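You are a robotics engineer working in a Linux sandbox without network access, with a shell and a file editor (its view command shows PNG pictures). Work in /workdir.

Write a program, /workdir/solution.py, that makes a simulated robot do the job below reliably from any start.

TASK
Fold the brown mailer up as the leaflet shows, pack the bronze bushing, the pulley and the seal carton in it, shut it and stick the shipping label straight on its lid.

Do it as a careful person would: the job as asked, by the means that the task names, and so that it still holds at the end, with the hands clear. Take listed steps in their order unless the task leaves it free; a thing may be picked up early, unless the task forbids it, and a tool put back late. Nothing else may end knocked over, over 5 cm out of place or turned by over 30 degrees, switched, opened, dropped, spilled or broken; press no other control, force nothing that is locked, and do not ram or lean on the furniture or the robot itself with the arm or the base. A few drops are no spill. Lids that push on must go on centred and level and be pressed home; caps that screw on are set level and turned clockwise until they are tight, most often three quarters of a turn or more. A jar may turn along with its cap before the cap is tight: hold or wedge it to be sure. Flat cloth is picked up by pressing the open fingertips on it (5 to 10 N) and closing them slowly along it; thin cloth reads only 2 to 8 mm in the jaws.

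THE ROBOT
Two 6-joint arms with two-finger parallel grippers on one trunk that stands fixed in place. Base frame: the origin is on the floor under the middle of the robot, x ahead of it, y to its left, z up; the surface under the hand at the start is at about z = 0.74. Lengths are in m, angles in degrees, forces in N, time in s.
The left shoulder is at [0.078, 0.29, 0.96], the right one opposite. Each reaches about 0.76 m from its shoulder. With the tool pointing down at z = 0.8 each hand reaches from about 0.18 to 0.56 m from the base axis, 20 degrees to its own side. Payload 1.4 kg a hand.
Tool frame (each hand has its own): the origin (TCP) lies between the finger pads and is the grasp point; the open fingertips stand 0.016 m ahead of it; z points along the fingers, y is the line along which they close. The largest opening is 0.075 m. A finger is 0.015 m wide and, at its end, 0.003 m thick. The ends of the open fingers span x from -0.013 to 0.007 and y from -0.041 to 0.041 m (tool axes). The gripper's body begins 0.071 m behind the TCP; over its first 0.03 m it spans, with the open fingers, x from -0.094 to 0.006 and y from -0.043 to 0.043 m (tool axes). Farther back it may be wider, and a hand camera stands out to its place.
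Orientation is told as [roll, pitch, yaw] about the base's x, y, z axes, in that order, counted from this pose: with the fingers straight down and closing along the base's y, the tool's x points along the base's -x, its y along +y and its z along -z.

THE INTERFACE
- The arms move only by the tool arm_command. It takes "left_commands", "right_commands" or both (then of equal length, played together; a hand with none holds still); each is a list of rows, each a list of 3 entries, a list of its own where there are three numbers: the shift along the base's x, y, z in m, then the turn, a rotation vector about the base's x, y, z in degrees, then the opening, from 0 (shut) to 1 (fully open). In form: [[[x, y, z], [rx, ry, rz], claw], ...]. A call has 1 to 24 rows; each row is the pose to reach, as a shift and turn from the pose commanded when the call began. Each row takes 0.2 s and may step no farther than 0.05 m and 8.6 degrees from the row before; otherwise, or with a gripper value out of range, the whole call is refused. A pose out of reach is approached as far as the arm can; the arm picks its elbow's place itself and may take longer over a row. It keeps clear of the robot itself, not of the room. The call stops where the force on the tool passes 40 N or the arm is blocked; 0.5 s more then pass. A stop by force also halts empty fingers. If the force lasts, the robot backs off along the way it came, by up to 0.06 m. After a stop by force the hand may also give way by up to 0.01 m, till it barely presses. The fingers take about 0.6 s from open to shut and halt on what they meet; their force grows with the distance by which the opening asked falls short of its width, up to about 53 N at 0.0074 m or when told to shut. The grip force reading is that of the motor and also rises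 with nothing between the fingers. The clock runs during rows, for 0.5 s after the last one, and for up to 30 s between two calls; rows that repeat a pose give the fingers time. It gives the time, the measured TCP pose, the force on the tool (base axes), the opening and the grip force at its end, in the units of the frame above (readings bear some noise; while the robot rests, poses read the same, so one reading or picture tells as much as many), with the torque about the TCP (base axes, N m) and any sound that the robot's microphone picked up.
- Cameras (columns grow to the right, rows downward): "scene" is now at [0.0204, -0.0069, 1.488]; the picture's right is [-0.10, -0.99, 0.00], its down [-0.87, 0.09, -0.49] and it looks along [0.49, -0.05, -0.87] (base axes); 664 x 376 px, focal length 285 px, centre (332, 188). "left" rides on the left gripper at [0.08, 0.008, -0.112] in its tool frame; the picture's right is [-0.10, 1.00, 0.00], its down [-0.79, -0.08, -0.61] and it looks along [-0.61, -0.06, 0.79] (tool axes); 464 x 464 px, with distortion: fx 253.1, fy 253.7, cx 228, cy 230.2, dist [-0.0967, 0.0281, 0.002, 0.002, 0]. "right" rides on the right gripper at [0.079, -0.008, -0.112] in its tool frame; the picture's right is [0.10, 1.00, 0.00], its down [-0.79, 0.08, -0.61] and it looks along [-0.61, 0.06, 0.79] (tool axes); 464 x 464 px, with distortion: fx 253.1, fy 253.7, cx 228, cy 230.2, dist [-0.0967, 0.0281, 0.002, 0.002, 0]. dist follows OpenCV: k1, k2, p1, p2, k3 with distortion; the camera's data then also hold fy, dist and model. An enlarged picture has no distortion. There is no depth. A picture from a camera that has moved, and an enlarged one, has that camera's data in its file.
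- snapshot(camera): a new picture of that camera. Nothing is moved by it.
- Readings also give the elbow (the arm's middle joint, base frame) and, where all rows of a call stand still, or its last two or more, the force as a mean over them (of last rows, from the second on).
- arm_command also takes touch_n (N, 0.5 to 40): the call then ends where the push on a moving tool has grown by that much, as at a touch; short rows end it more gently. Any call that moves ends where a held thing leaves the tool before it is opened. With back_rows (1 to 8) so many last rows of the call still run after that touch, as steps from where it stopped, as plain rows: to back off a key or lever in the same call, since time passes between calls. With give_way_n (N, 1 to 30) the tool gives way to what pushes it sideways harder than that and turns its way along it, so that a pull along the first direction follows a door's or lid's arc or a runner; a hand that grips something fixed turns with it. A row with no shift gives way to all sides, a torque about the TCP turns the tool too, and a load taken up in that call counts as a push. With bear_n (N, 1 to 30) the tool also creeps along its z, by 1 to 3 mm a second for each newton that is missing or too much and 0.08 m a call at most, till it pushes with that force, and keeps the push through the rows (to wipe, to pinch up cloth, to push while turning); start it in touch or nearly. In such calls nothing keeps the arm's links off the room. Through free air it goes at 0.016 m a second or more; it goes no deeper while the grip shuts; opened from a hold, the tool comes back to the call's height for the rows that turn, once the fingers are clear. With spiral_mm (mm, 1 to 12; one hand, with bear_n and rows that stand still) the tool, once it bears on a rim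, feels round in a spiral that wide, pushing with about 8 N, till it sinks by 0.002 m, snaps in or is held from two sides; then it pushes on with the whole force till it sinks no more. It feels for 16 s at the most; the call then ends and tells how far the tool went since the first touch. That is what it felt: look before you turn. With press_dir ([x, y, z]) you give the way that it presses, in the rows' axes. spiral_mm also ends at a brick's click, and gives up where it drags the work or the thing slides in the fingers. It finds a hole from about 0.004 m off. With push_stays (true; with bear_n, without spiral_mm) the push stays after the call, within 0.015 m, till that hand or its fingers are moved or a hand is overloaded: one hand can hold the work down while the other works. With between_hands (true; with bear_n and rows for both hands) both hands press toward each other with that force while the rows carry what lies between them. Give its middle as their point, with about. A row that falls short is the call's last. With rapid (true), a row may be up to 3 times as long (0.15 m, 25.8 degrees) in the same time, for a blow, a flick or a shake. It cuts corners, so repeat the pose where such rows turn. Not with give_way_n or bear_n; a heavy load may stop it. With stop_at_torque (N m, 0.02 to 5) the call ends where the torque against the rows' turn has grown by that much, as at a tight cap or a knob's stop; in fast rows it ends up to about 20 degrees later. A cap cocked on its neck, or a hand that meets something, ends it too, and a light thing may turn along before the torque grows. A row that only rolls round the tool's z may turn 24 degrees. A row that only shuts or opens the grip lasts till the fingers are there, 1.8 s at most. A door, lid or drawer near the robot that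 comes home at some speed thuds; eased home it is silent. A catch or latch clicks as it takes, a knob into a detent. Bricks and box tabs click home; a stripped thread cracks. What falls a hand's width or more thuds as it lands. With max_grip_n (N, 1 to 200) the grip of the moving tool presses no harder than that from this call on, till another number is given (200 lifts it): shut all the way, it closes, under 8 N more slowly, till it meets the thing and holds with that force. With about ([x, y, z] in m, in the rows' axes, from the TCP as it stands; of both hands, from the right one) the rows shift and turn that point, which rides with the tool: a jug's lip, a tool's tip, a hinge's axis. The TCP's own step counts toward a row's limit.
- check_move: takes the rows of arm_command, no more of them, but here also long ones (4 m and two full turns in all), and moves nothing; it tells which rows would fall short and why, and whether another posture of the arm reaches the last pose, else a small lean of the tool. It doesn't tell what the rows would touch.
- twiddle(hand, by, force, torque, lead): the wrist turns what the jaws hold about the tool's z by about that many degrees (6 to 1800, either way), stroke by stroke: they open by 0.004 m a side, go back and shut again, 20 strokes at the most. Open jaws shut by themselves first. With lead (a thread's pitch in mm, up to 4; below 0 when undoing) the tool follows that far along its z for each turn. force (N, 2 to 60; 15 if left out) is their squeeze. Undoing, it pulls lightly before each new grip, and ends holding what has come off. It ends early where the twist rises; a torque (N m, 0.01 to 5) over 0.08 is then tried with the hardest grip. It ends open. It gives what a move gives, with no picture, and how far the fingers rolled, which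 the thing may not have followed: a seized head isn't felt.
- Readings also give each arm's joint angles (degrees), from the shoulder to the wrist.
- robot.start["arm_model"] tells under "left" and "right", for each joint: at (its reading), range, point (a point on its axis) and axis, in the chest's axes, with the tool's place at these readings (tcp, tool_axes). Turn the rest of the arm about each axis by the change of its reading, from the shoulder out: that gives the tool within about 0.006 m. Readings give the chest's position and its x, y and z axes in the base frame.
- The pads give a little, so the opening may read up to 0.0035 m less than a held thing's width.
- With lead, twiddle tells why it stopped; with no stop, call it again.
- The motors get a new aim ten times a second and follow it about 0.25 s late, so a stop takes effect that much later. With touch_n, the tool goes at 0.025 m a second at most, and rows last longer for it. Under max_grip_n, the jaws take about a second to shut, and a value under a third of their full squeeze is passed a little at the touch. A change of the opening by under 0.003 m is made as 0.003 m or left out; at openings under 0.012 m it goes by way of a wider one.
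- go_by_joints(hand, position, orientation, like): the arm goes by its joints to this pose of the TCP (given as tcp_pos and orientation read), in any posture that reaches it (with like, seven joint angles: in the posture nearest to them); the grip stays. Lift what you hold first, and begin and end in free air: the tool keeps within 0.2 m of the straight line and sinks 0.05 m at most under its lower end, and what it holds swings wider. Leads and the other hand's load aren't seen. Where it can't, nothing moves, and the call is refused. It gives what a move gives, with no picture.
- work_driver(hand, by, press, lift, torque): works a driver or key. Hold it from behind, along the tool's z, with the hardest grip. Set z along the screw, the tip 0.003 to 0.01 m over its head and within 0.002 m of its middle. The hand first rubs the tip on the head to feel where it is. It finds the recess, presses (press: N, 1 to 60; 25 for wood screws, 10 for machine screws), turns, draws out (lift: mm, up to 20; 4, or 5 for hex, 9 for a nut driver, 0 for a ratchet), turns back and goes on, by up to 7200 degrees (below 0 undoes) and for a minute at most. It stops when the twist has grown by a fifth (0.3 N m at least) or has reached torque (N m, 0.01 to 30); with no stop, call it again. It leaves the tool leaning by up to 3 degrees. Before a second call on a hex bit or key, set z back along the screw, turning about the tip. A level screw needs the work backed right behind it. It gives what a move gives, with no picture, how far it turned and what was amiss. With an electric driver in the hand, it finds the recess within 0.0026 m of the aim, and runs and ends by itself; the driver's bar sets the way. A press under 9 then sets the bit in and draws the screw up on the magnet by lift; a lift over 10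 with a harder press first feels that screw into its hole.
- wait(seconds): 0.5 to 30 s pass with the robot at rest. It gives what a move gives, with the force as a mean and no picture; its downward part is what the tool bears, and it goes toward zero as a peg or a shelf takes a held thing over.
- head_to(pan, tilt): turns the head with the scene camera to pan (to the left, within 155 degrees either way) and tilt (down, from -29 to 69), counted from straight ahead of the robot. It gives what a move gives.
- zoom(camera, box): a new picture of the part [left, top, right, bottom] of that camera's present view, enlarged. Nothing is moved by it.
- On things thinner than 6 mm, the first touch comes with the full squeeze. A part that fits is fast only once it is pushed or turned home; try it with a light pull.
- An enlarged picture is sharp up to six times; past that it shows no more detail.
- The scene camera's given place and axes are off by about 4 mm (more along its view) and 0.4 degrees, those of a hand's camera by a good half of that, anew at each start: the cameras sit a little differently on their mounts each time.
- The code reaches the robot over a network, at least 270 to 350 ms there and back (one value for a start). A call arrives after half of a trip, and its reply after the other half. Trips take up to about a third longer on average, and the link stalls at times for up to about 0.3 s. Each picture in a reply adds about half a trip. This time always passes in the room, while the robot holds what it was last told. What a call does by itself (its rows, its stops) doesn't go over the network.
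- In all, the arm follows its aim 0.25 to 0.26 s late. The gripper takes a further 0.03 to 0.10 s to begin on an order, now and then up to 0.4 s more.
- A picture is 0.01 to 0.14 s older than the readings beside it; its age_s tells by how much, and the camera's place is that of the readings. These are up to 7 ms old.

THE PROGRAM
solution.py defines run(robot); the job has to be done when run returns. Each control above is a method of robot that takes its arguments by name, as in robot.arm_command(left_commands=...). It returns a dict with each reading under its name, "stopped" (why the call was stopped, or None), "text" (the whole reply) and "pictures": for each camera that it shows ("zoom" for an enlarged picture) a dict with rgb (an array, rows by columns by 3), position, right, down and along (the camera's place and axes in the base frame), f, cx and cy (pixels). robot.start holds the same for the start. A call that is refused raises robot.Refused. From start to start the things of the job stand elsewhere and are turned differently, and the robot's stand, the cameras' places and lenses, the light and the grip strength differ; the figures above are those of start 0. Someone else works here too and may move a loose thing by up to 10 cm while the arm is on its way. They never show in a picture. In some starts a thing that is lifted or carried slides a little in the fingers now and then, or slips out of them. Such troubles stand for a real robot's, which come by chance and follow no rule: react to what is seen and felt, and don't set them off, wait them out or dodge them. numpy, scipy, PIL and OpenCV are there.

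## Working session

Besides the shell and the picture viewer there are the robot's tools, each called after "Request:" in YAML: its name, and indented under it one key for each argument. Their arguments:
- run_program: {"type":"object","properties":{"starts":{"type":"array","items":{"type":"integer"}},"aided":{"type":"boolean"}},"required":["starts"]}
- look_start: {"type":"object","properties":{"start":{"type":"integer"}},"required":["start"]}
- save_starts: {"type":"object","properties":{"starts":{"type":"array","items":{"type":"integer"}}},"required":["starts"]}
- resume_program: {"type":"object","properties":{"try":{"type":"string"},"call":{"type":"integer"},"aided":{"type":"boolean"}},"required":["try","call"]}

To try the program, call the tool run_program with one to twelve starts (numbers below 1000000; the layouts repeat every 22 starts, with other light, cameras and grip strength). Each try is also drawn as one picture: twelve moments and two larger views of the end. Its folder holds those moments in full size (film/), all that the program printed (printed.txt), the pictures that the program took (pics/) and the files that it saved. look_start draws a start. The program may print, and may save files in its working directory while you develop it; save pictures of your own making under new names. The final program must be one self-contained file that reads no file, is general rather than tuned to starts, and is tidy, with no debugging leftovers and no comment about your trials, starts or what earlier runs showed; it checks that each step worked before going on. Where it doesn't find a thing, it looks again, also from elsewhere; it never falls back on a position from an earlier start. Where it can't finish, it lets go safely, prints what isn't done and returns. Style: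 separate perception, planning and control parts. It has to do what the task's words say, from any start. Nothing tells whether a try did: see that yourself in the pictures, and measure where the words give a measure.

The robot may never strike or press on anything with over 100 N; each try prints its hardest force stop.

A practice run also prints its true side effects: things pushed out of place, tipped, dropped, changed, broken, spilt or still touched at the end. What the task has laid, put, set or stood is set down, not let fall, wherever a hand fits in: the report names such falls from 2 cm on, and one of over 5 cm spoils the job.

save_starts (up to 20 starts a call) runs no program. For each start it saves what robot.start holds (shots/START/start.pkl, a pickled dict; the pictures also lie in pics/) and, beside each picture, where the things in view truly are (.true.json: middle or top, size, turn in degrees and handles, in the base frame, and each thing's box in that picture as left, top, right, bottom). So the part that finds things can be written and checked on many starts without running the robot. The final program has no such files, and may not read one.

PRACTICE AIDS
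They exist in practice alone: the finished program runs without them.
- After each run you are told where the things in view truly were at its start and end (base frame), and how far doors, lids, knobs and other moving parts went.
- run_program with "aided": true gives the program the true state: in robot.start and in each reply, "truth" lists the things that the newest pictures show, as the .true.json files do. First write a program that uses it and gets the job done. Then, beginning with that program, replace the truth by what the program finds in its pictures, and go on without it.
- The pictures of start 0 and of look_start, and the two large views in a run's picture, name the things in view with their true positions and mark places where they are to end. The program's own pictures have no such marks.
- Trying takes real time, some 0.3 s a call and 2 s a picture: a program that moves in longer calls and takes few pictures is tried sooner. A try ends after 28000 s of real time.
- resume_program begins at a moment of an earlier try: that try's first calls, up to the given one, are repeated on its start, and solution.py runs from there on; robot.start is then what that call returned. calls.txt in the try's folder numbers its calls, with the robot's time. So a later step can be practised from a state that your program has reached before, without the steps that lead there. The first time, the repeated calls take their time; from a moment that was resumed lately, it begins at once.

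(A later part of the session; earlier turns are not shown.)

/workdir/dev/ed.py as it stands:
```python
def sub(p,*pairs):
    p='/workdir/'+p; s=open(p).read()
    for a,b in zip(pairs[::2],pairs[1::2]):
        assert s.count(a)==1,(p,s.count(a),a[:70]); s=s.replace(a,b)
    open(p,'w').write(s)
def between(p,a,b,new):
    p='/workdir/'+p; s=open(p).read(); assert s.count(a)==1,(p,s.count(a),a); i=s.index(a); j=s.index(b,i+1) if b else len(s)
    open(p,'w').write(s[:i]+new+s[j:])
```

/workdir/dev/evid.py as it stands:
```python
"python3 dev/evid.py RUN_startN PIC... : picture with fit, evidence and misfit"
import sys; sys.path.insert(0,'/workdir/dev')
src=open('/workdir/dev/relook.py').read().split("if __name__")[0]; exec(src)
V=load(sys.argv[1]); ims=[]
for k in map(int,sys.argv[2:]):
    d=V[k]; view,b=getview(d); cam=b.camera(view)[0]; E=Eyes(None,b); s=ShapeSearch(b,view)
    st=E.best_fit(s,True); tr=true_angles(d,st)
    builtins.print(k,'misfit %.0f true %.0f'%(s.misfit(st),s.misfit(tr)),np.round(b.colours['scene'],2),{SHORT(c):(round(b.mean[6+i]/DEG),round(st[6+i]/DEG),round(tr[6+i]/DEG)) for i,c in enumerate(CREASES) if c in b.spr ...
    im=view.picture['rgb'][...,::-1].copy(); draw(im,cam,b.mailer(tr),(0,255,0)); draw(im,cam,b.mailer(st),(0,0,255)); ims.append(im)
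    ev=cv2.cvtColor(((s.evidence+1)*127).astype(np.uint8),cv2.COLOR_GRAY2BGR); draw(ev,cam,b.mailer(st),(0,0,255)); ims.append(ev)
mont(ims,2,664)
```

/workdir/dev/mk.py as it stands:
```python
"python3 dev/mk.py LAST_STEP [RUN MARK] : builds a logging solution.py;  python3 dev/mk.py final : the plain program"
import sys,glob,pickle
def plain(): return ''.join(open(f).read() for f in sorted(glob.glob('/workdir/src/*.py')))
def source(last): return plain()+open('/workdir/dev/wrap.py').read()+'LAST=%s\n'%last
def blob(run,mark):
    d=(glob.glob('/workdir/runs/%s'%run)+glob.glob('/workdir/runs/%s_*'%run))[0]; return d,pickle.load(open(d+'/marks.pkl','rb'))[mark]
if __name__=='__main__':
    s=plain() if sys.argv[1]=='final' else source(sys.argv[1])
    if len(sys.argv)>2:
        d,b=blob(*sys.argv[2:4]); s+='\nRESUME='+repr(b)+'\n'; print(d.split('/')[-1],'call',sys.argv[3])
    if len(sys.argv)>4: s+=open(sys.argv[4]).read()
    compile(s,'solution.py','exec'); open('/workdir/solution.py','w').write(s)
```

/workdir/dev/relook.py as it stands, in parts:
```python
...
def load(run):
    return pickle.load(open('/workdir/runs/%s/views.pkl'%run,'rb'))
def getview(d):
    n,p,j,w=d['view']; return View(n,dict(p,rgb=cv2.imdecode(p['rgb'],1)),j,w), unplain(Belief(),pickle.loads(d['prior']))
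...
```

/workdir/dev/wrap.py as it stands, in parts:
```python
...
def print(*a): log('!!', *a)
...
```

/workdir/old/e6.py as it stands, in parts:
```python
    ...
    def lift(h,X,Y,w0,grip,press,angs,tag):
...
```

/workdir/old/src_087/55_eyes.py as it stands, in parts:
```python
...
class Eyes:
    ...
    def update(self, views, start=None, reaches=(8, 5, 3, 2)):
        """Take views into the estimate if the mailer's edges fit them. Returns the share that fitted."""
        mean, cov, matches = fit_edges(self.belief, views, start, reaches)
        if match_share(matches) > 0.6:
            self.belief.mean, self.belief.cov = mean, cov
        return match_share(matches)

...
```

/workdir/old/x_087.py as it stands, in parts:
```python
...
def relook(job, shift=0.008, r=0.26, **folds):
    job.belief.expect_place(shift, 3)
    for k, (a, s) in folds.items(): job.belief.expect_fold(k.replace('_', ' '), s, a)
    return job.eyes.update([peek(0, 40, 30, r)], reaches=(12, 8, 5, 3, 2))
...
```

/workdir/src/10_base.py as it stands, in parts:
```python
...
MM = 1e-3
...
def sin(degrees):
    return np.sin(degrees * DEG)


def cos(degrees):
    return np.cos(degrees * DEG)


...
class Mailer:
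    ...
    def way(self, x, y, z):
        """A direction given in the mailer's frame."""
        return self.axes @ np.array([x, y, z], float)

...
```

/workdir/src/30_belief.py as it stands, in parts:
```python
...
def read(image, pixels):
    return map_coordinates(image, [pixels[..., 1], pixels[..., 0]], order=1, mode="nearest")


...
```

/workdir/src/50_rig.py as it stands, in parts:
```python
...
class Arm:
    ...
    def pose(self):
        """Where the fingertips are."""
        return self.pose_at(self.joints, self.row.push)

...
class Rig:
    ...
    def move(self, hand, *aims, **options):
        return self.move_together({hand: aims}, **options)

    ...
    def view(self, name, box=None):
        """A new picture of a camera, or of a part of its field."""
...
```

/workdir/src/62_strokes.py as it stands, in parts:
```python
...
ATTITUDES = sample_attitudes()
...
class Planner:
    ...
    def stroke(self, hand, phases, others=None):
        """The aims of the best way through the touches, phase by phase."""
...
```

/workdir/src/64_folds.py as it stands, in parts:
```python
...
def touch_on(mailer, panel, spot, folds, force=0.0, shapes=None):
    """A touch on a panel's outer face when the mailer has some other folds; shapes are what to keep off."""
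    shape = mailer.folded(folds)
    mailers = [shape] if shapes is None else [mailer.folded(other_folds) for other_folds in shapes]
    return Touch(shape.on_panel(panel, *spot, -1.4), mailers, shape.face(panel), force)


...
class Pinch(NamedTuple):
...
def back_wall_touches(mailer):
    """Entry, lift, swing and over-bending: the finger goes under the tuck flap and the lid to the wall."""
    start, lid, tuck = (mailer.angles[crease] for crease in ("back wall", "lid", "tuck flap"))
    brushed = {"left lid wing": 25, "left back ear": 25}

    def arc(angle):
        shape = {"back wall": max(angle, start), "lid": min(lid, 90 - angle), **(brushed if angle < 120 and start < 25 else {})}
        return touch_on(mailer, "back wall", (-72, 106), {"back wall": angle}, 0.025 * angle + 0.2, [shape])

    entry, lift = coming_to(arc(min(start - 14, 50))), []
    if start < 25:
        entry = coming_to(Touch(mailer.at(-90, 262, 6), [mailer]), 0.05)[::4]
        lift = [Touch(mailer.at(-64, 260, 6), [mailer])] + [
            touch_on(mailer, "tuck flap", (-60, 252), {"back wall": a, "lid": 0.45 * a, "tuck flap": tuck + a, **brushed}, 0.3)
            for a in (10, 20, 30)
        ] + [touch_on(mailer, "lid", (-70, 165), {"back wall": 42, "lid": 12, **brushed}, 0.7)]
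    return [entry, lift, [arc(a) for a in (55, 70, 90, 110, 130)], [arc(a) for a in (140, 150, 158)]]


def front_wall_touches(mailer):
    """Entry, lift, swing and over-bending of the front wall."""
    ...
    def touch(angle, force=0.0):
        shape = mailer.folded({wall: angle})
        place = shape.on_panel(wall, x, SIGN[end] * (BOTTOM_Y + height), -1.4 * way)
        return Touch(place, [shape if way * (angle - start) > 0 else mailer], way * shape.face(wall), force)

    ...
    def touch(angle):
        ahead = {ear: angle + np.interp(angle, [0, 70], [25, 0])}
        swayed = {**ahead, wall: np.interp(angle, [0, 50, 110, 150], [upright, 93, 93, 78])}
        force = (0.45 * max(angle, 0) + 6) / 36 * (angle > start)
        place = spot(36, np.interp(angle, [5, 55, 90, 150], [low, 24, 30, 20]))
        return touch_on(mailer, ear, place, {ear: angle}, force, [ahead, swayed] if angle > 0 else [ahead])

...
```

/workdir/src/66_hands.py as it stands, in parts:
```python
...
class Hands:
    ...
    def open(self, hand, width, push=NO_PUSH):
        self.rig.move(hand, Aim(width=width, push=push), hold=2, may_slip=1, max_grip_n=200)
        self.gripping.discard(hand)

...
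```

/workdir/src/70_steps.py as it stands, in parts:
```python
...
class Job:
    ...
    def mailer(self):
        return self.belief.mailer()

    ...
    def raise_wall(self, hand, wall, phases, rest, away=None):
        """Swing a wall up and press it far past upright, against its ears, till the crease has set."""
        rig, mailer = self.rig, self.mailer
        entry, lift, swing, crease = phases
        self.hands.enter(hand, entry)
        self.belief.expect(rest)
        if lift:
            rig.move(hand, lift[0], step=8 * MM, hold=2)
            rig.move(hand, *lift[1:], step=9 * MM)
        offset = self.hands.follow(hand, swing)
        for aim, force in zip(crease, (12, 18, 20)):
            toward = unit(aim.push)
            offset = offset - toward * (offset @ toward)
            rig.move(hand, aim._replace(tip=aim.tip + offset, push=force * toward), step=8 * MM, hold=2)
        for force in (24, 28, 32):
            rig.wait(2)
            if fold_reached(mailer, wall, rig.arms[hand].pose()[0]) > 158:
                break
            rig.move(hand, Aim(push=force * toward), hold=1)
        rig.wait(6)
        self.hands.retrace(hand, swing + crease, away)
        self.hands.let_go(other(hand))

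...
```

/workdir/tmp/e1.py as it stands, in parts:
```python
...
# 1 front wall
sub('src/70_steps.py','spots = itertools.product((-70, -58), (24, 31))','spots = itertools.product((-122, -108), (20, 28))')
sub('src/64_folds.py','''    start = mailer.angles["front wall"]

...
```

```bash
cd /workdir; cat dev/tr.sh; W=210 dev/tr.sh 125 524 185 200; echo; for r in "119 113" "120 224"; do set -- $r; n=$(grep -m1 -o '#[0-9]* > the back wall' runs/$1_start$2/log.txt | tr -dc 0-9); W=210 dev/tr.sh $1 $2 $((n+9)) $((n+16)); echo; done; cat dev/dry.py | head -60
```

```text
#!/bin/bash
# dev/tr.sh RUN START FROM TO: trace
cd /workdir; awk -F'#' -v a=$3 -v b=$4 '$2+0>=a && $2+0<=b' runs/$1_start$2/trace.txt | cut -c1-${W:-170}
#185 l [-90 261 5] lag[1 2 1] F[-1 -2 2] w0  
#186 l [-90 262 6] lag[1 1 1] F[-1 -1 2] w0  
#187 l [-89 263 6] lag[-0 -0 0] F[-1 -2 2] w0  
#188 l [-63 263 7] lag[-0 -2 -0] F[-2 -6 1] w0  
#190 l [-66 165 110] lag[-4 -30 -31] F[-0 9 7] w0  bw=38 l=15
#191 l [-67 104 60] lag[-5 -14 -19] F[-0 4 3] w0  bw=26 l=78
#192 l [-68 85 47] lag[-7 -16 -12] F[0 7 1] w0  bw=29 l=114
#193 l [-71 56 50] lag[-7 -10 -10] F[0 3 2] w0  l=134
#194 l [-72 48 51] lag[-6 -19 -12] F[-1 7 3] w0  lW=-2 l=136
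#195 l [-70 45 49] lag[-7 -38 -17] F[-6 12 9] w0  bw=26 lW=-6 l=138 tf=22
#196 l [-71 46 48] lag[-4 -37 -6] F[-5 12 12] w0  lW=-11 l=140 tf=19
#197 l [-71 45 43] lag[-2 -45 -9] F[-9 16 25] w0  bw=23 lW=-17 l=143 tf=14
#198 l [-71 44 39] lag[-2 -50 -12] F[-14 14 32] w0  bw=22 lW=-24 l=146 tf=7
#200 l [-66 54 47] lag[-7 -60 -19] F[0 4 5] w0 (389,65,-59) bw=20 lW=-28 l=145 tf=16

#192 l [-90 264 4] lag[1 -0 2] F[-1 1 1] w0  
#193 l [-91 263 2] lag[1 1 4] F[0 2 1] w0  
#194 l [-90 261 2] lag[0 3 4] F[-2 -5 2] w0  
#195 l [-88 260 5] lag[-1 3 1] F[-1 -6 2] w0  
#196 l [-63 264 6] lag[-0 -3 -0] F[-1 -4 0] w0  
#198 l [-65 160 111] lag[-6 -26 -33] F[-4 7 8] w0  bw=39 l=15
#199 l [-67 105 48] lag[-5 -16 -7] F[1 8 0] w0  bw=34 l=66

#149 l [-91 263 8] lag[2 -1 -1] F[-2 -3 2] w0  
#150 l [-65 262 5] lag[2 -1 2] F[-2 -5 0] w0 (395,103,-59) 
#152 l [-71 139 79] lag[1 -4 0] F[0 -1 0] w0  bw=41 lW=6 l=12
#153 l [-73 98 46] lag[1 -8 -5] F[-0 6 -1] w0  bw=50 l=8
#154 l [-72 82 45] lag[2 -10 0] F[-2 6 -2] w0  bw=62 lW=1 l=3
#155 l [-70 58 49] lag[1 -7 4] F[0 6 -2] w0  bw=90
#156 l [-72 35 51] lag[3 -1 3] F[1 7 0] w0  bw=114 l=0

"python3 dev/dry.py RUN MARK [LAST] [python] : runs the plans with an ideal robot and ideal card"
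import sys,os; sys.path.insert(0,'/workdir/dev'); import mk,pickle,numpy as np
os.makedirs('/workdir/tmp/dry%d'%os.getpid(),exist_ok=True); os.chdir('/workdir/tmp/dry%d'%os.getpid())
exec(compile(mk.source(sys.argv[3] if len(sys.argv)>3 else 8),'solution.py','exec'))
def log(*a): builtins.print('  '*Dev.depth+' '.join(map(str,a)),flush=True)
Dev.tell=float(os.environ.get('TELL',8))
class R:
    start=pickle.load(open('/workdir/shots/5/start.pkl','rb')); Refused=KeyError
job=Dev.job=Job(R()); restore_state(job,mk.blob(*sys.argv[1:3])[1]); B=job.belief
def play(s,rows,hold=0,may_slip=0,**o):
    n=max(map(len,rows.values())); gap=1; mar=99; low=9; body=9
    for k in range(n):
        for h,r in rows.items(): a=s.arms[h]; a.row=r[min(k,len(r)-1)]; a.joints=a.row.wanted; a.width=max(a.row.width,getattr(Dev,'held',{}).get(h,0)); mar=min(mar,a.chain.margin(a.joints))
        L={h:a.balls() for h,a in s.arms.items()}
        gap=min(gap,gap_between(*L.values())); low=min([low]+[(L[h][66:,2]-L[h][66:,3]).min()-TABLE_Z for h in rows]); body=min([body]+[room_to_body(s.arms[h].chain.balls(s.arms[h].row.command,s.arms[h].width)[:-12]).min() for h in rows])
    Dev.n+=1
    if gap<0.022 or mar<4 or low<0.008 or body<-0.006: log('!',[f.name for f in traceback.extract_stack()[-5:-1]],list(rows),'gap %.0f margin %.0f low %.0f body %.0f'%(gap*1e3,mar,low*1e3,body*1e3))
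    return {}
Rig.play=play; Rig.settle=Rig.turn_head=Rig.wait=Rig.resync=lambda *a,**k:None
def look(s,**k): B.trust(B.mean[:22].copy(),.01,3,2); B.seen=B.mean[:22].copy()
def glance(s): B.seen[:6]=B.mean[:6]
Eyes.look,Eyes.glance=look,glance
Eyes.find=lambda s,n:B.things[n]; Eyes.sight_from=lambda s,h,n,*a:B.things[n]
Eyes.spot=lambda s,n,near,reach=.05:Sighting(near,job.mailer.yaw,float(reach>.04))
_grip=Hands.grip
def grip(s,h,f,width=0.0,push=NO_PUSH):
    t=job.planner.target; Dev.held={h:Dev.cw-.002 if t in PARTS else .058 if width else 0}; job.rig.clicks+=1; return _grip(s,h,f,width,push)
_pc=plan_carry
def plan_carry(*a):
    c=_pc(*a); Dev.cw=c.width; return c
_open=Hands.open
def open_(s,*a): Dev.held={}; _open(s,*a)
Hands.grip,Hands.open=grip,open_
if len(sys.argv)>4: exec(sys.argv[4])
t=time.time()
for Dev.step,(name,step) in list(enumerate(job.steps()))[Dev.step:LAST+1]:
    log('#%d == %s (%.0f s)'%(Dev.n,name,time.time()-t)); step()
log('ok',Dev.n,'%.0f s'%(time.time()-t))
```

```bash
cd /workdir; sed -n 188,193p runs/125_start524/calls.txt | cut -c1-400; sed -n '/def stroke/,/def hold/p' src/62_strokes.py | tail -32; grep -n "def hand_balls" -A22 src/20_arm.py;  grep -n "def hand_rods" -A12 src/20_arm.py; grep -n "lid\|tuck" src/10_base.py | head -20; python3 - <<'EOF'
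import pickle
print(sorted(pickle.load(open('/workdir/runs/125_start524/marks.pkl','rb'))))
EOF
```

```text
188 433.0 s arm_command
189 438.8 s arm_command
190 440.4 s arm_command
191 442.7 s arm_command
192 444.4 s arm_command
193 446.3 s arm_command
    def stroke(self, hand, phases, others=None):
        """The aims of the best way through the touches, phase by phase."""
        total, postures, history = np.zeros(1), None, []
        for touch in sum(phases, []):
            axes = ATTITUDES if touch.attitudes is None else touch.attitudes
            tips = tips_for(touch, axes)
            costs, joints = self.costs(hand, tips, axes, 0.0, touch.mailers, others)
            best = np.argsort(costs)[:min(500, (costs < 1000).sum())]
            if len(best) == 0:
                raise Failure(f"the {hand} hand finds no way to {np.round(touch.place, 3)}")
            steps = np.zeros((1, len(best))) if postures is None else cdist(postures, joints[best]) / DEG
            steps = (steps / 22) ** 2 + (np.maximum(steps - 28, 0) / 4) ** 2
            ways = total[:, None] + steps
            total, postures = ways.min(0) + costs[best], joints[best]
            history.append((axes[best], ways.argmin(0), costs[best], tips[best], touch))
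        aims, worst, index = [], 0.0, total.argmin()
        for axes, before, costs, tips, touch in history[::-1]:
            aims.append(Aim(tips[index], axes[index], 0.0, touch.force * touch.toward))
            worst, index = max(worst, costs[index]), before[index]
        require_room(hand, worst)
        return [[aims.pop() for _ in phase] for phase in phases]

    def swept(self, hand, aims):
        """The larger balls that an arm fills on its way through aims."""
        arm = self.arms[hand]
        balls = np.vstack([arm.balls(arm.postures(aim.tip, aim.axes), aim.width) for aim in aims])
        return balls[balls[:, 3] > 5 * MM]

    def hold(self, hand, places, force, mailers, others):
46:def hand_balls(width):
47-    finger = FINGER_BALLS + [0, width / 2, 0, 0]
48-    return np.vstack([finger, finger * [1, -1, 1, 1], BODY_BALLS])
49-
50-
51-def carried(balls, tips, axes):
52-    """Balls of the tool's frame at one pose or at many."""
53-    centres = balls[:, :3] @ np.swapaxes(axes, -1, -2) + tips[..., None, :]
54-    return np.concatenate([centres, np.broadcast_to(balls[:, 3:], centres.shape[:-1] + (1,))], -1)
55-
56-
57-class Chain:
58-    """The six joints of one arm."""
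59-
60-    def __init__(self, hand):
61-        self.side = 1 if hand == "left" else -1
62-        y, mirror = 0.3 * self.side, -self.side
63-        self.base = np.array([0.06, y, TABLE_Z])
64-        self.zero = np.radians([0, 0, 90, 90, 90, 0])
65-        self.limits = np.radians([[-148, 173], [-88, 118], [20, 175], [-88, 88], [2, 178], [-118, 118]])
66-        self.points = np.array(
67-            [[0.06, y, 0.919], [0.08, y, 0.96], [0.08, y, 1.224], [0.325, y, 1.284], [0.3645, y, 1.21], [0.325, y, 1.1747]]
68-        )
40:def hand_rods(width):
41-    """Lines inside the fingers and the hand: their starts and their ends."""
42-    finger = FINGER_RODS[:2] + [0, width / 2, 0]
43-    return np.swapaxes(np.vstack([finger, finger * [1, -1, 1], FINGER_RODS[2:]]), 0, 1)
44-
45-
46-def hand_balls(width):
47-    finger = FINGER_BALLS + [0, width / 2, 0, 0]
48-    return np.vstack([finger, finger * [1, -1, 1, 1], BODY_BALLS])
49-
50-
51-def carried(balls, tips, axes):
52-    """Balls of the tool's frame at one pose or at many."""
74:# Its own frame lies under the middle of the bottom: X to the right, Y toward the lid.
112:    tuck = [(78, 214.2), (78, 249), (75, 260), (67, 268.5), (56, 271.8)]
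123:        "lid": Panel("back wall", (0, 114.6), along_x, symmetric([(83.3, 114.6), (83.3, 215.3)])),
124:        "tuck flap": Panel("lid", (0, 214.2), along_x, symmetric(tuck)),
132:        panels[side + " lid wing"] = Panel("lid", (82, 0), along_y, wing, (s, 1))
['0', '144', '176', '220', '251', '278', '308', '51', '74', '97']
```

```bash
cd /workdir; cat > dev/bw2.py <<'EOF'
"attitudes of the back wall's lift, planned again"
import sys,glob; sys.path.insert(0,'/workdir/dev')
src=open('/workdir/dev/relook.py').read().split("if __name__")[0]; exec(src)
class R:
    start=pickle.load(open('/workdir/shots/5/start.pkl','rb')); Refused=KeyError
def log(*a): pass
def cases(runs):
  for run in [r for g in runs for r in sorted(glob.glob('/workdir/runs/%s_start*'%g))]:
    t=open(run+'/log.txt').read(); m=re.search(r'#(\d+) > the back wall',t); n=int(m[1]); rest=t[m.end():]; rest=rest[:re.search(r'\n#\d+ look',rest).start()]
    k=int(re.findall(r'glance p(\d+)',rest)[-1]); V=pickle.load(open(run+'/views.pkl','rb')); view,b=getview(V[k])
    job=Job(R()); job.belief.__dict__.update(b.__dict__)
    for h,a in job.rig.arms.items(): a.joints=view.joints[h]; a.width=view.widths[h]; a.row=a.row._replace(wanted=view.joints[h],command=view.joints[h],width=view.widths[h])
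    st={}; lag=None
    for l in open(run+'/trace.txt'):
        if not re.match(r'#\d',l): continue
        st.update({a:int(b) for a,b in re.findall(r' (\w+)=(-?\d+)',l)}); t=re.match(r'#(\d+) l \[(\S+) (\S+) (\S+)\] lag\[(\S+) (\S+) (\S+)\]',l)
        if t and int(t[1])>n and st.get('bw',0)>15: lag=np.hypot(float(t[6]),float(t[7])); break
    yield run.split('/')[-1],job,lag
if __name__=='__main__':
  out=[]
  for name,job,lag in cases(sys.argv[1:]):
    M=job.mailer; P=job.planner.stroke('left',back_wall_touches(M))
    L=np.array([[1,0,0],[0,cos(54),sin(54)],[0,-sin(54),cos(54)]]).T
    out.append((lag,'%-13s lag %2.0f yaw %.0f '%(name,lag,M.yaw)+' | '.join('z%s x%s'%tuple(str(np.round(100*a.axes[:,i]@M.axes@L).astype(int)) for i in (2,0)) for a in P[1][-2:])))
  for l,s in sorted(out): builtins.print(s)
EOF
python3 dev/bw2.py 119 120 123 125; grep -n "FINGER_BALLS =" -B2 -A10 src/20_arm.py
```

```text
26-
27-
28:FINGER_BALLS = MM * fill_finger()
29-BODY_BALLS = MM * np.array(
30-    [(x, y, -94, 14) for x in range(-83, 0, 19) for y in (-33, -11, 11, 33)]
31-    + [(-44, 0, z, 31) for z in (-116, -141, -166, -191)]
32-    + [(x, 0, -136, 10) for x in (0, 20, 40, 58)]
33-    + [(80, 0, -134, 20)]
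34-)
35-
36-
37-FINGER_RODS = MM * np.array([[(6, 1, 0), (6, 20, -68)], [(0, 1, 0), (-70, 20, -68)], [(0, 0, -68), (-44, 0, -190)]])
38-Traceback (most recent call last):
  File "/workdir/dev/bw2.py", line 22, in <module>
    M=job.mailer; P=job.planner.stroke('left',back_wall_touches(M))
                    ~~~~~~~~~~~~~~~~~~^^^^^^^^^^^^^^^^^^^^^^^^^^^^^
  File "<string>", line 1921, in stroke
  File "<string>", line 1895, in costs
AttributeError: 'NoneType' object has no attribute 'back'
```

```bash
cd /workdir; sed -i "s/    job=Job(R()); job.belief.__dict__.update(b.__dict__)/    job=Job(R()); restore_state(job,pickle.load(open(run+'\/marks.pkl','rb'))[str(n)]); b.table=job.belief.table; job.belief.__dict__.update(b.__dict__)/" dev/bw2.py; python3 dev/bw2.py 119 120 123 125; sed -n 14,27p src/20_arm.py
```

```text
120_start230  lag  2 yaw -61 z[ 77 -63  -3] x[-45 -58  68] | z[ 83 -53  19] x[-38 -28  88]
119_start217  lag  4 yaw -58 z[ 75 -66   0] x[-60 -69  39] | z[ 80 -55  22] x[-53 -50  69]
120_start224  lag  4 yaw -59 z[ 87 -44 -21] x[-17 -66  73] | z[ 87 -49   0] x[-14 -24  96]
123_start420  lag  4 yaw -60 z[ 87 -44 -22] x[-15 -66  73] | z[ 87 -49  -1] x[-13 -25  96]
119_start21   lag  5 yaw -58 z[ 62 -78  -5] x[15  5 99] | z[ 56 -82  14] x[36 39 85]
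120_start226  lag  6 yaw -60 z[ 77 -64  -2] x[-12 -17  98] | z[ 82 -54  20] x[-25  -1  97]
120_start225  lag  6 yaw -59 z[ 87 -44 -21] x[-16 -66  73] | z[ 87 -49   0] x[-14 -25  96]
120_start241  lag  6 yaw -59 z[ 62 -78  -5] x[15  5 99] | z[ 56 -82  13] x[36 39 85]
119_start229  lag  7 yaw -60 z[ 63 -78  -6] x[17  6 98] | z[ 57 -81  13] x[37 39 84]
119_start222  lag  7 yaw -59 z[ 87 -44 -21] x[ -1 -44  90] | z[ 87 -49   0] x[-14 -24  96]
120_start238  lag  8 yaw -58 z[ 75 -66   0] x[-61 -69  39] | z[ 80 -55  23] x[-54 -50  68]
120_start242  lag  8 yaw -57 z[ 75 -66   1] x[  5   7 100] | z[ 68 -70  20] x[22 46 86]
120_start234  lag 12 yaw -56 z[ 74 -67   2] x[  3   7 100] | z[ 67 -71  21] x[21 46 86]
120_start237  lag 15 yaw -56 z[ 74 -67   2] x[  4   7 100] | z[ 67 -71  21] x[21 46 86]
123_start438  lag 17 yaw -61 z[ 77 -63  -3] x[ 9  7 99] | z[ 72 -68  17] x[24 47 85]
120_start227  lag 19 yaw -58 z[ 62 -79  -5] x[14  5 99] | z[ 56 -82  14] x[36 39 85]
119_start206  lag 31 yaw -59 z[ 76 -65  -1] x[  7   7 100] | z[ 70 -69  19] x[23 46 86]
119_start236  lag 32 yaw -60 z[ 77 -64  -2] x[ 8  7 99] | z[ 71 -68  18] x[24 47 85]
119_start240  lag 41 yaw -58 z[ 75 -66   0] x[  5   7 100] | z[ 69 -70  20] x[22 46 86]
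119_start113  lag 42 yaw -57 z[ 61 -79  -4] x[13  5 99] | z[ 54 -83  15] x[35 38 86]
125_start518  lag 42 yaw -58 z[ 62 -78  -5] x[15  5 99] | z[ 69 -70  19] x[23 46 86]
120_start232  lag 43 yaw -59 z[ 62 -78  -5] x[15  5 99] | z[ 70 -69  19] x[23 47 85]
125_start524  lag 43 yaw -59 z[ 87 -49   0] x[-14 -24  96] | z[ 76 -65  -1] x[ 7  7 99]
119_start231  lag 44 yaw -58 z[ 75 -66   0] x[  6   7 100] | z[ 69 -70  20] x[22 46 86]
119_start213  lag 44 yaw -57 z[ 75 -66   1] x[  4   7 100] | z[ 68 -70  21] x[22 46 86]
119_start221  lag 44 yaw -57 z[ 75 -66   1] x[  5   7 100] | z[ 68 -70  21] x[22 46 86]
120_start233  lag 45 yaw -60 z[ 77 -64  -2] x[ 8  7 99] | z[ 71 -68  18] x[24 47 85]
119_start132  lag 46 yaw -59 z[ 76 -65  -1] x[  7   7 100] | z[ 70 -69  19] x[23 47 85]

UPPER_ARM, FOREARM, FOREARM_BEND, WRIST_LINK = 0.264, np.hypot(0.245, 0.06), np.arctan2(0.06, 0.245), 0.074
WRIST_CENTRE = np.array([-0.044, 0.0, -0.1824])  # from the fingertips, along the tool's axes


def fill_finger():
    """Balls (x, y, z, radius in mm, from the fingertip) that fill one finger."""
    balls = []
    for depth, radius in ((1.5, 1.5), (5, 2.2), (10, 3), (17, 4), (26, 5.3), (37, 7.3), (51, 9.8), (68, 12.5)):
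        back = np.interp(depth, [0, 9, 16, 36, 54, 64, 68], [-4, -10, -19, -37, -55, -75, -95])
        balls += [(x, radius, -depth, radius) for x in np.linspace(7 - radius, back + radius, 4 if depth < 60 else 5)]
    return np.array(balls)
```

```bash
cd /workdir; cat > dev/bw3.py <<'EOF'
import sys; sys.path.insert(0,'/workdir/dev')
exec(open('/workdir/dev/bw2.py').read().split("if __name__=='__main__':\n  out")[0])
W=[]
def require_room(hand,cost,limit=150): W.append(cost)
for name,job,lag in cases(sys.argv[1:]):
    M=job.mailer; s=-M.way(0,cos(81),sin(81)); n=M.way(0,-sin(81),cos(81)); o=[]
    for lim in (-2,-.25,-.05):
        T=back_wall_touches(M); A=ATTITUDES[(ATTITUDES[:,:,0]@s>lim)&(ATTITUDES[:,:,0]@n>(.75 if lim>-1 else -2))]
        T[1][-2:]=[t._replace(attitudes=A) for t in T[1][-2:]]
        P=job.planner.stroke('left',T); al=sum(P,[]); step=max(np.degrees(Rotation.from_matrix(a.axes.T@b.axes).magnitude()) for a,b in zip(al,al[1:]))
        o.append('cost %4.1f step %2.0f '%(W[-1],step)+' '.join('s%+.2f n%.2f z%+.2f'%(a.axes[:,0]@s,a.axes[:,0]@n,a.axes[:,2]@n) for a in P[1][-2:]))
    builtins.print('%-8s %2.0f '%(name.replace('_start',':'),lag)+' | '.join(o))
EOF
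python3 dev/bw3.py 119 120 123 125; cat tmp/looks120.txt
```

```text
119:113  42 cost  1.2 step 25 s-0.50 n0.86 z+0.33 s-0.73 n0.59 z+0.51 | cost  1.2 step 25 s-0.05 n0.93 z+0.31 s-0.16 n0.89 z+0.46 | cost  1.8 step 18 s+0.21 n0.83 z+0.31 s+0.13 n0.83 z+0.46
119:132  46 cost  1.3 step 27 s-0.51 n0.86 z+0.28 s-0.80 n0.55 z+0.48 | cost  1.3 step 25 s-0.04 n0.95 z+0.28 s-0.15 n0.90 z+0.43 | cost  1.3 step 25 s+0.21 n0.85 z+0.28 s+0.13 n0.85 z+0.43
119:206  31 cost  1.2 step 27 s-0.51 n0.86 z+0.29 s-0.80 n0.55 z+0.48 | cost  1.2 step 25 s-0.04 n0.94 z+0.29 s-0.15 n0.90 z+0.44 | cost  1.2 step 25 s+0.21 n0.85 z+0.29 s+0.13 n0.84 z+0.44
119:21    5 cost  1.2 step 25 s-0.50 n0.86 z+0.31 s-0.73 n0.58 z+0.49 | cost  1.2 step 25 s-0.04 n0.94 z+0.29 s-0.16 n0.90 z+0.44 | cost  1.8 step 18 s+0.21 n0.85 z+0.29 s+0.13 n0.84 z+0.44
119:213  44 cost  0.8 step 27 s-0.51 n0.86 z+0.31 s-0.80 n0.56 z+0.50 | cost  1.3 step 17 s-0.05 n0.93 z+0.31 s-0.16 n0.89 z+0.46 | cost  1.3 step 18 s+0.21 n0.83 z+0.31 s+0.13 n0.83 z+0.46
119:217   4 cost  8.4 step 25 s+0.44 n0.66 z+0.30 s+0.13 n0.84 z+0.45 | cost  9.0 step 25 s+0.21 n0.84 z+0.30 s-0.16 n0.89 z+0.45 | cost  9.0 step 18 s+0.21 n0.84 z+0.30 s+0.13 n0.84 z+0.45
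119:221  44 cost  2.2 step 27 s-0.51 n0.86 z+0.31 s-0.80 n0.56 z+0.50 | cost  2.2 step 25 s-0.04 n0.93 z+0.31 s-0.16 n0.89 z+0.46 | cost  2.2 step 25 s+0.21 n0.84 z+0.31 s+0.13 n0.83 z+0.46
119:222   7 cost  7.7 step 14 s-0.01 n1.00 z+0.01 s-0.22 n0.97 z+0.22 | cost  7.7 step 14 s-0.01 n1.00 z+0.01 s-0.22 n0.97 z+0.22 | cost  7.8 step 25 s+0.26 n0.95 z+0.01 s+0.06 n0.96 z+0.22
119:229   7 cost  1.5 step 25 s-0.50 n0.85 z+0.30 s-0.73 n0.57 z+0.48 | cost  1.5 step 25 s-0.04 n0.95 z+0.28 s-0.15 n0.91 z+0.42 | cost  1.5 step 25 s+0.21 n0.86 z+0.28 s+0.14 n0.85 z+0.42
119:231  44 cost  1.4 step 27 s-0.51 n0.86 z+0.30 s-0.80 n0.55 z+0.49 | cost  1.4 step 25 s-0.04 n0.94 z+0.30 s-0.16 n0.89 z+0.45 | cost  1.4 step 25 s+0.21 n0.84 z+0.30 s+0.13 n0.84 z+0.45
119:236  32 cost  1.5 step 27 s-0.51 n0.85 z+0.27 s-0.80 n0.55 z+0.47 | cost  1.5 step 25 s-0.04 n0.95 z+0.27 s-0.15 n0.91 z+0.42 | cost  1.5 step 25 s+0.21 n0.86 z+0.27 s+0.14 n0.85 z+0.42
119:240  41 cost  1.2 step 27 s-0.51 n0.86 z+0.30 s-0.80 n0.55 z+0.50 | cost  1.2 step 25 s-0.04 n0.94 z+0.30 s-0.16 n0.89 z+0.45 | cost  1.2 step 25 s+0.21 n0.84 z+0.30 s+0.13 n0.83 z+0.45
120:224   4 cost  8.1 step 28 s+0.26 n0.95 z+0.02 s-0.22 n0.97 z+0.23 | cost  8.1 step 28 s+0.26 n0.95 z+0.02 s-0.22 n0.97 z+0.23 | cost  8.1 step 25 s+0.15 n0.96 z+0.09 s+0.06 n0.96 z+0.23
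120:225   6 cost  7.8 step 28 s+0.26 n0.95 z+0.01 s-0.22 n0.97 z+0.22 | cost  7.8 step 28 s+0.26 n0.95 z+0.01 s-0.22 n0.97 z+0.22 | cost  7.8 step 25 s+0.26 n0.95 z+0.01 s+0.06 n0.96 z+0.22
120:226   6 cost  2.3 step 25 s-0.29 n0.95 z+0.27 s-0.43 n0.87 z+0.42 | cost  2.3 step 25 s-0.04 n0.95 z+0.27 s-0.15 n0.91 z+0.42 | cost  2.3 step 25 s+0.21 n0.86 z+0.27 s+0.14 n0.85 z+0.42
120:227  19 cost  1.3 step 25 s-0.50 n0.86 z+0.31 s-0.73 n0.58 z+0.50 | cost  1.3 step 25 s-0.04 n0.94 z+0.30 s-0.16 n0.89 z+0.45 | cost  2.1 step 18 s+0.21 n0.84 z+0.30 s+0.13 n0.84 z+0.45
120:230   2 cost  8.7 step 25 s+0.21 n0.87 z+0.26 s-0.15 n0.91 z+0.41 | cost  8.7 step 25 s+0.21 n0.87 z+0.26 s-0.15 n0.91 z+0.41 | cost  8.7 step 18 s+0.21 n0.87 z+0.26 s+0.14 n0.86 z+0.41
120:232  43 cost  0.5 step 25 s-0.50 n0.85 z+0.31 s-0.80 n0.55 z+0.48 | cost  0.7 step 17 s-0.04 n0.95 z+0.29 s-0.15 n0.90 z+0.44 | cost  1.2 step 15 s+0.21 n0.85 z+0.29 s+0.13 n0.84 z+0.44
120:233  45 cost  2.1 step 27 s-0.51 n0.85 z+0.27 s-0.80 n0.55 z+0.47 | cost  2.1 step 25 s-0.04 n0.95 z+0.27 s-0.15 n0.91 z+0.42 | cost  2.1 step 25 s+0.21 n0.86 z+0.27 s+0.14 n0.85 z+0.42
120:234  12 cost  0.6 step 27 s-0.51 n0.86 z+0.32 s-0.80 n0.56 z+0.51 | cost  0.8 step 17 s-0.05 n0.93 z+0.32 s-0.16 n0.88 z+0.47 | cost  1.5 step 15 s+0.21 n0.83 z+0.32 s+0.13 n0.82 z+0.47
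120:237  15 cost  1.1 step 27 s-0.51 n0.86 z+0.32 s-0.80 n0.56 z+0.51 | cost  1.1 step 25 s-0.05 n0.93 z+0.32 s-0.16 n0.88 z+0.47 | cost  1.1 step 25 s+0.21 n0.83 z+0.32 s+0.13 n0.82 z+0.47
120:238   8 cost  9.2 step 25 s+0.44 n0.66 z+0.30 s+0.13 n0.83 z+0.45 | cost  9.0 step 25 s+0.21 n0.84 z+0.30 s-0.16 n0.89 z+0.45 | cost  9.0 step 18 s+0.21 n0.84 z+0.30 s+0.13 n0.83 z+0.45
120:241   6 cost  1.3 step 25 s-0.50 n0.86 z+0.31 s-0.73 n0.58 z+0.49 | cost  1.3 step 25 s-0.04 n0.94 z+0.29 s-0.15 n0.90 z+0.44 | cost  1.9 step 18 s+0.21 n0.85 z+0.29 s+0.13 n0.84 z+0.44
120:242   8 cost  1.3 step 27 s-0.51 n0.86 z+0.31 s-0.80 n0.56 z+0.50 | cost  1.3 step 25 s-0.04 n0.94 z+0.31 s-0.16 n0.89 z+0.46 | cost  1.3 step 25 s+0.21 n0.84 z+0.31 s+0.13 n0.83 z+0.46
123:420   4 cost  8.5 step 28 s+0.26 n0.95 z+0.00 s-0.22 n0.97 z+0.21 | cost  8.5 step 28 s+0.26 n0.95 z+0.00 s-0.22 n0.97 z+0.21 | cost  8.5 step 25 s+0.26 n0.95 z+0.00 s+0.06 n0.96 z+0.21
123:438  17 cost  1.6 step 27 s-0.51 n0.85 z+0.26 s-0.80 n0.54 z+0.46 | cost  1.6 step 25 s-0.04 n0.96 z+0.26 s-0.15 n0.91 z+0.41 | cost  1.6 step 25 s+0.21 n0.87 z+0.26 s+0.14 n0.86 z+0.41
125:518  42 cost  0.4 step 25 s-0.50 n0.86 z+0.31 s-0.80 n0.55 z+0.49 | cost  0.8 step 25 s+0.21 n0.85 z+0.29 s-0.16 n0.90 z+0.44 | cost  0.8 step 15 s+0.21 n0.85 z+0.29 s+0.13 n0.84 z+0.44
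125:524  43 cost  9.0 step 25 s-0.22 n0.97 z+0.22 s-0.51 n0.86 z+0.28 | cost  7.8 step 28 s+0.26 n0.95 z+0.01 s-0.22 n0.97 z+0.22 | cost  9.0 step 25 s+0.15 n0.96 z+0.08 s+0.06 n0.96 z+0.22
```

```bash
cd /workdir; python3 - <<'EOF'
import sys; sys.path.insert(0,'dev')
from ed import sub
sub('src/64_folds.py','''    """Entry, lift, swing and over-bending: the finger goes under the tuck flap and the lid to the wall."""
''','''    """Entry, lift, swing and over-bending: the finger goes under the tuck flap and the lid to the wall.

    A leading corner would catch in the tuck flap's crease, so the finger crosses that on its flat back, like a ski.
    """
''','''        ] + [touch_on(mailer, "lid", (-70, 165), {"back wall": 42, "lid": 12, **brushed}, 0.7)]
''','''        ] + [touch_on(mailer, "lid", (-70, 165), {"back wall": 42, "lid": 12, **brushed}, 0.7)]
        backs = ATTITUDES[:, :, 0]
        gliding = ATTITUDES[(backs @ mailer.way(0, -sin(81), cos(81)) > 0.75) & (backs @ mailer.way(0, cos(81), sin(81)) < 0.05)]
        lift[-2:] = [touch._replace(attitudes=gliding) for touch in lift[-2:]]
''')
sub('src/70_steps.py','''            rig.move(hand, *lift[1:], step=9 * MM)
''','''            for aims in (lift[1:], lift[-2:], lift[-2:]):
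                rig.move(hand, *aims, step=9 * MM)
                if np.linalg.norm(lift[-1].tip - rig.arms[hand].pose()[0]) < 0.02:
                    break
''')
EOF
python3 dev/mk.py 3; sed -n 1,30p dev/sum.sh; cat tmp/looks120.txt
```

```text
#!/bin/bash
# dev/sum.sh RUN: troubles of each start
cd /workdir; for r in runs/$1_start*; do echo "$(basename $r): $(grep -h 'Trouble\|FAILED\|CRASH\|FINISHED' $r/log.txt | sed 's/^ *!! Trouble with //' | cut -c1-${W:-90} | uniq -c | sed 's/^ *1 //; s/^ *//' | tr '\n' '|' | cut -c1-600)"; done
```

```bash
cd /workdir; for i in $(seq 56); do pgrep -f dev/looks.py >/dev/null || break; sleep 10; done; cat tmp/looks120.txt
```

```text
120_start224 p107 {'l': -5, 'tf': 6}
120_start224 p127 {'rW': -5}
120_start224 p131 {'rW': -5}
120_start224 p133 {'rW': -5}
120_start224 p135 {'rW': -5}
120_start225 p87 {'l': -5}
120_start226 p58 {'tf': -7}
120_start226 p94 {'rbe': 5}
120_start226 p141 {'lW': -5, 'rW': -5}
120_start226 p145 {'lW': -5, 'rW': -5}
120_start226 p147 {'lW': -5, 'rW': -5}
120_start226 p149 {'lW': -5, 'rW': -5}
120_start227 p52 {'tf': -5}
120_start227 p128 {'tf': 5}
120_start230 p46 {'tf': -5}
120_start232 p64 {'tf': 10}
120_start232 p69 {'tf': -7}
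120_start233 p51 {'bw': 6, 'l': -11}
120_start233 p77 {'tf': 15}
120_start234 p90 {'tf': -5}
120_start234 p145 {'lW': -5, 'rW': -5}
120_start234 p149 {'lW': -5, 'rW': -5}
120_start234 p151 {'lW': -5, 'rW': -5}
120_start234 p153 {'lW': -5, 'rW': -5}
120_start237 p134 {'lW': -5, 'rW': -5}
120_start237 p138 {'lW': -5, 'rW': -5}
120_start237 p140 {'lW': -5, 'rW': -5}
120_start237 p142 {'lW': -5, 'rW': -5}
120_start238 p73 {'tf': -5}
120_start238 p120 {'tf': -5}
120_start241 p59 {'tf': -6}
120_start241 p103 {'rO': -13, 'rT': -7}
120_start242 p75 {'tf': -5}
120_start242 p91 {'rbe': 5}
120_start242 p116 {'tf': -5}
120_start242 p121 {'tf': -6}
120_start242 p126 {'tf': -5}
120_start242 p131 {'tf': -5}
120_start242 p136 {'lW': -5}
120_start242 p140 {'lW': -5}
120_start242 p142 {'lW': -5}
120_start242 p144 {'lW': -5}
401 looks, bad 42 sum 324 time 3.5
```

```bash
cd /workdir; for r in runs/120_start*; do grep -h 'look p.*ERR' $r/log.txt | sed "s/.*look \(p[0-9]*\).*ERR/$(basename $r | cut -c10-) \1/"; done | grep -v '^[0-9]* p[0-9]* \(lW-5\|rW-5\|lW-5 rW-5\)$' | tr '\n' '|'; echo; grep -n 'p103 ' -B3 -A4 runs/120_start241/log.txt | cut -c1-200;  python3 dev/evid.py 120_start241 103
```

```text
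227 p128 tf+5|230 p75 tf-5|232 p62 tf+12|232 p66 tf+9|232 p69 tf-7|232 p91 tf-32|232 p96 tf-31|232 p101 lfe-5 tf-31|233 p77 tf+15|234 p50 tf+10|234 p52 tf+7|234 p90 tf-6|237 p79 tf-5|241 p61 tf-7|241 p103 rO-13 rT-5|241 p153 tf+6|242 p121 tf-6|
123-  #529 glance p102 1s (396,136,-90) d(0,1,-0)  
124-  #547 EXTRA {'stopped': 'stopped in row 4 (left hand): the force on the tool passed its limit at 40 N (the readings are from after the stop); the commanded pose is now the measured one'}
125-!! Trouble with the right side wall: stopped in row 4 (left hand): the force on the tool passed its limit at 40 N (the readings are from after the stop); the commanded pose is now the measured one
126:#556 look p103 5s (395,137,-90) d(-1,1,0) lfe=91 rbe=89 rfe=89 rI=46 rO=64 rT=59 ERR rO-13 rT-5
127-#556 > the right side wall
128-  #558 glance p104 1s (395,137,-90) d(-1,1,0)  
129-  #561 glance p105 1s (395,137,-90) d(-1,1,0)  
130-  #571 EXTRA {'stopped': 'stopped in row 2 (right hand): the held thing left the tool; the commanded pose is now the measured one'}
103 misfit 0 true 222 [5.1 0.4 0.1] {'fw': (91, 91, 90), 'bw': (89, 88, 88), 'l': (-22, -22, -19), 'tf': (20, 24, 22), 'lfe': (99, 92, 91), 'lbe': (96, 96, 96), 'rfe': (90, 92, 92), 'rbe': (90, 90, 90), 'rO': (62, 50, 50), 'rT': (57, 52, 52), 'rI': (50, 49, 49)}
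```

View /workdir/tmp/a.png

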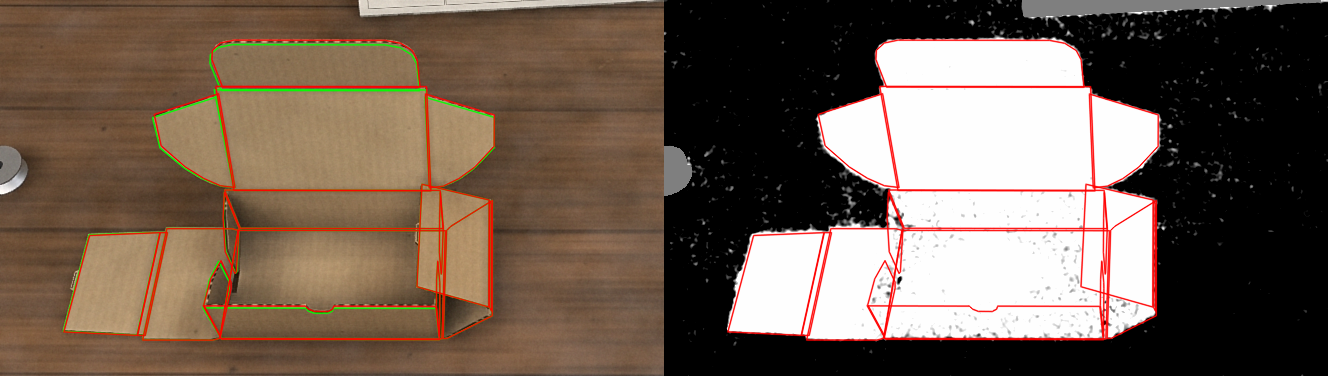

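```bash
cd /workdir; python3 dev/mk.py 2; tail -1 solution.py
```

```text
LAST=2
```

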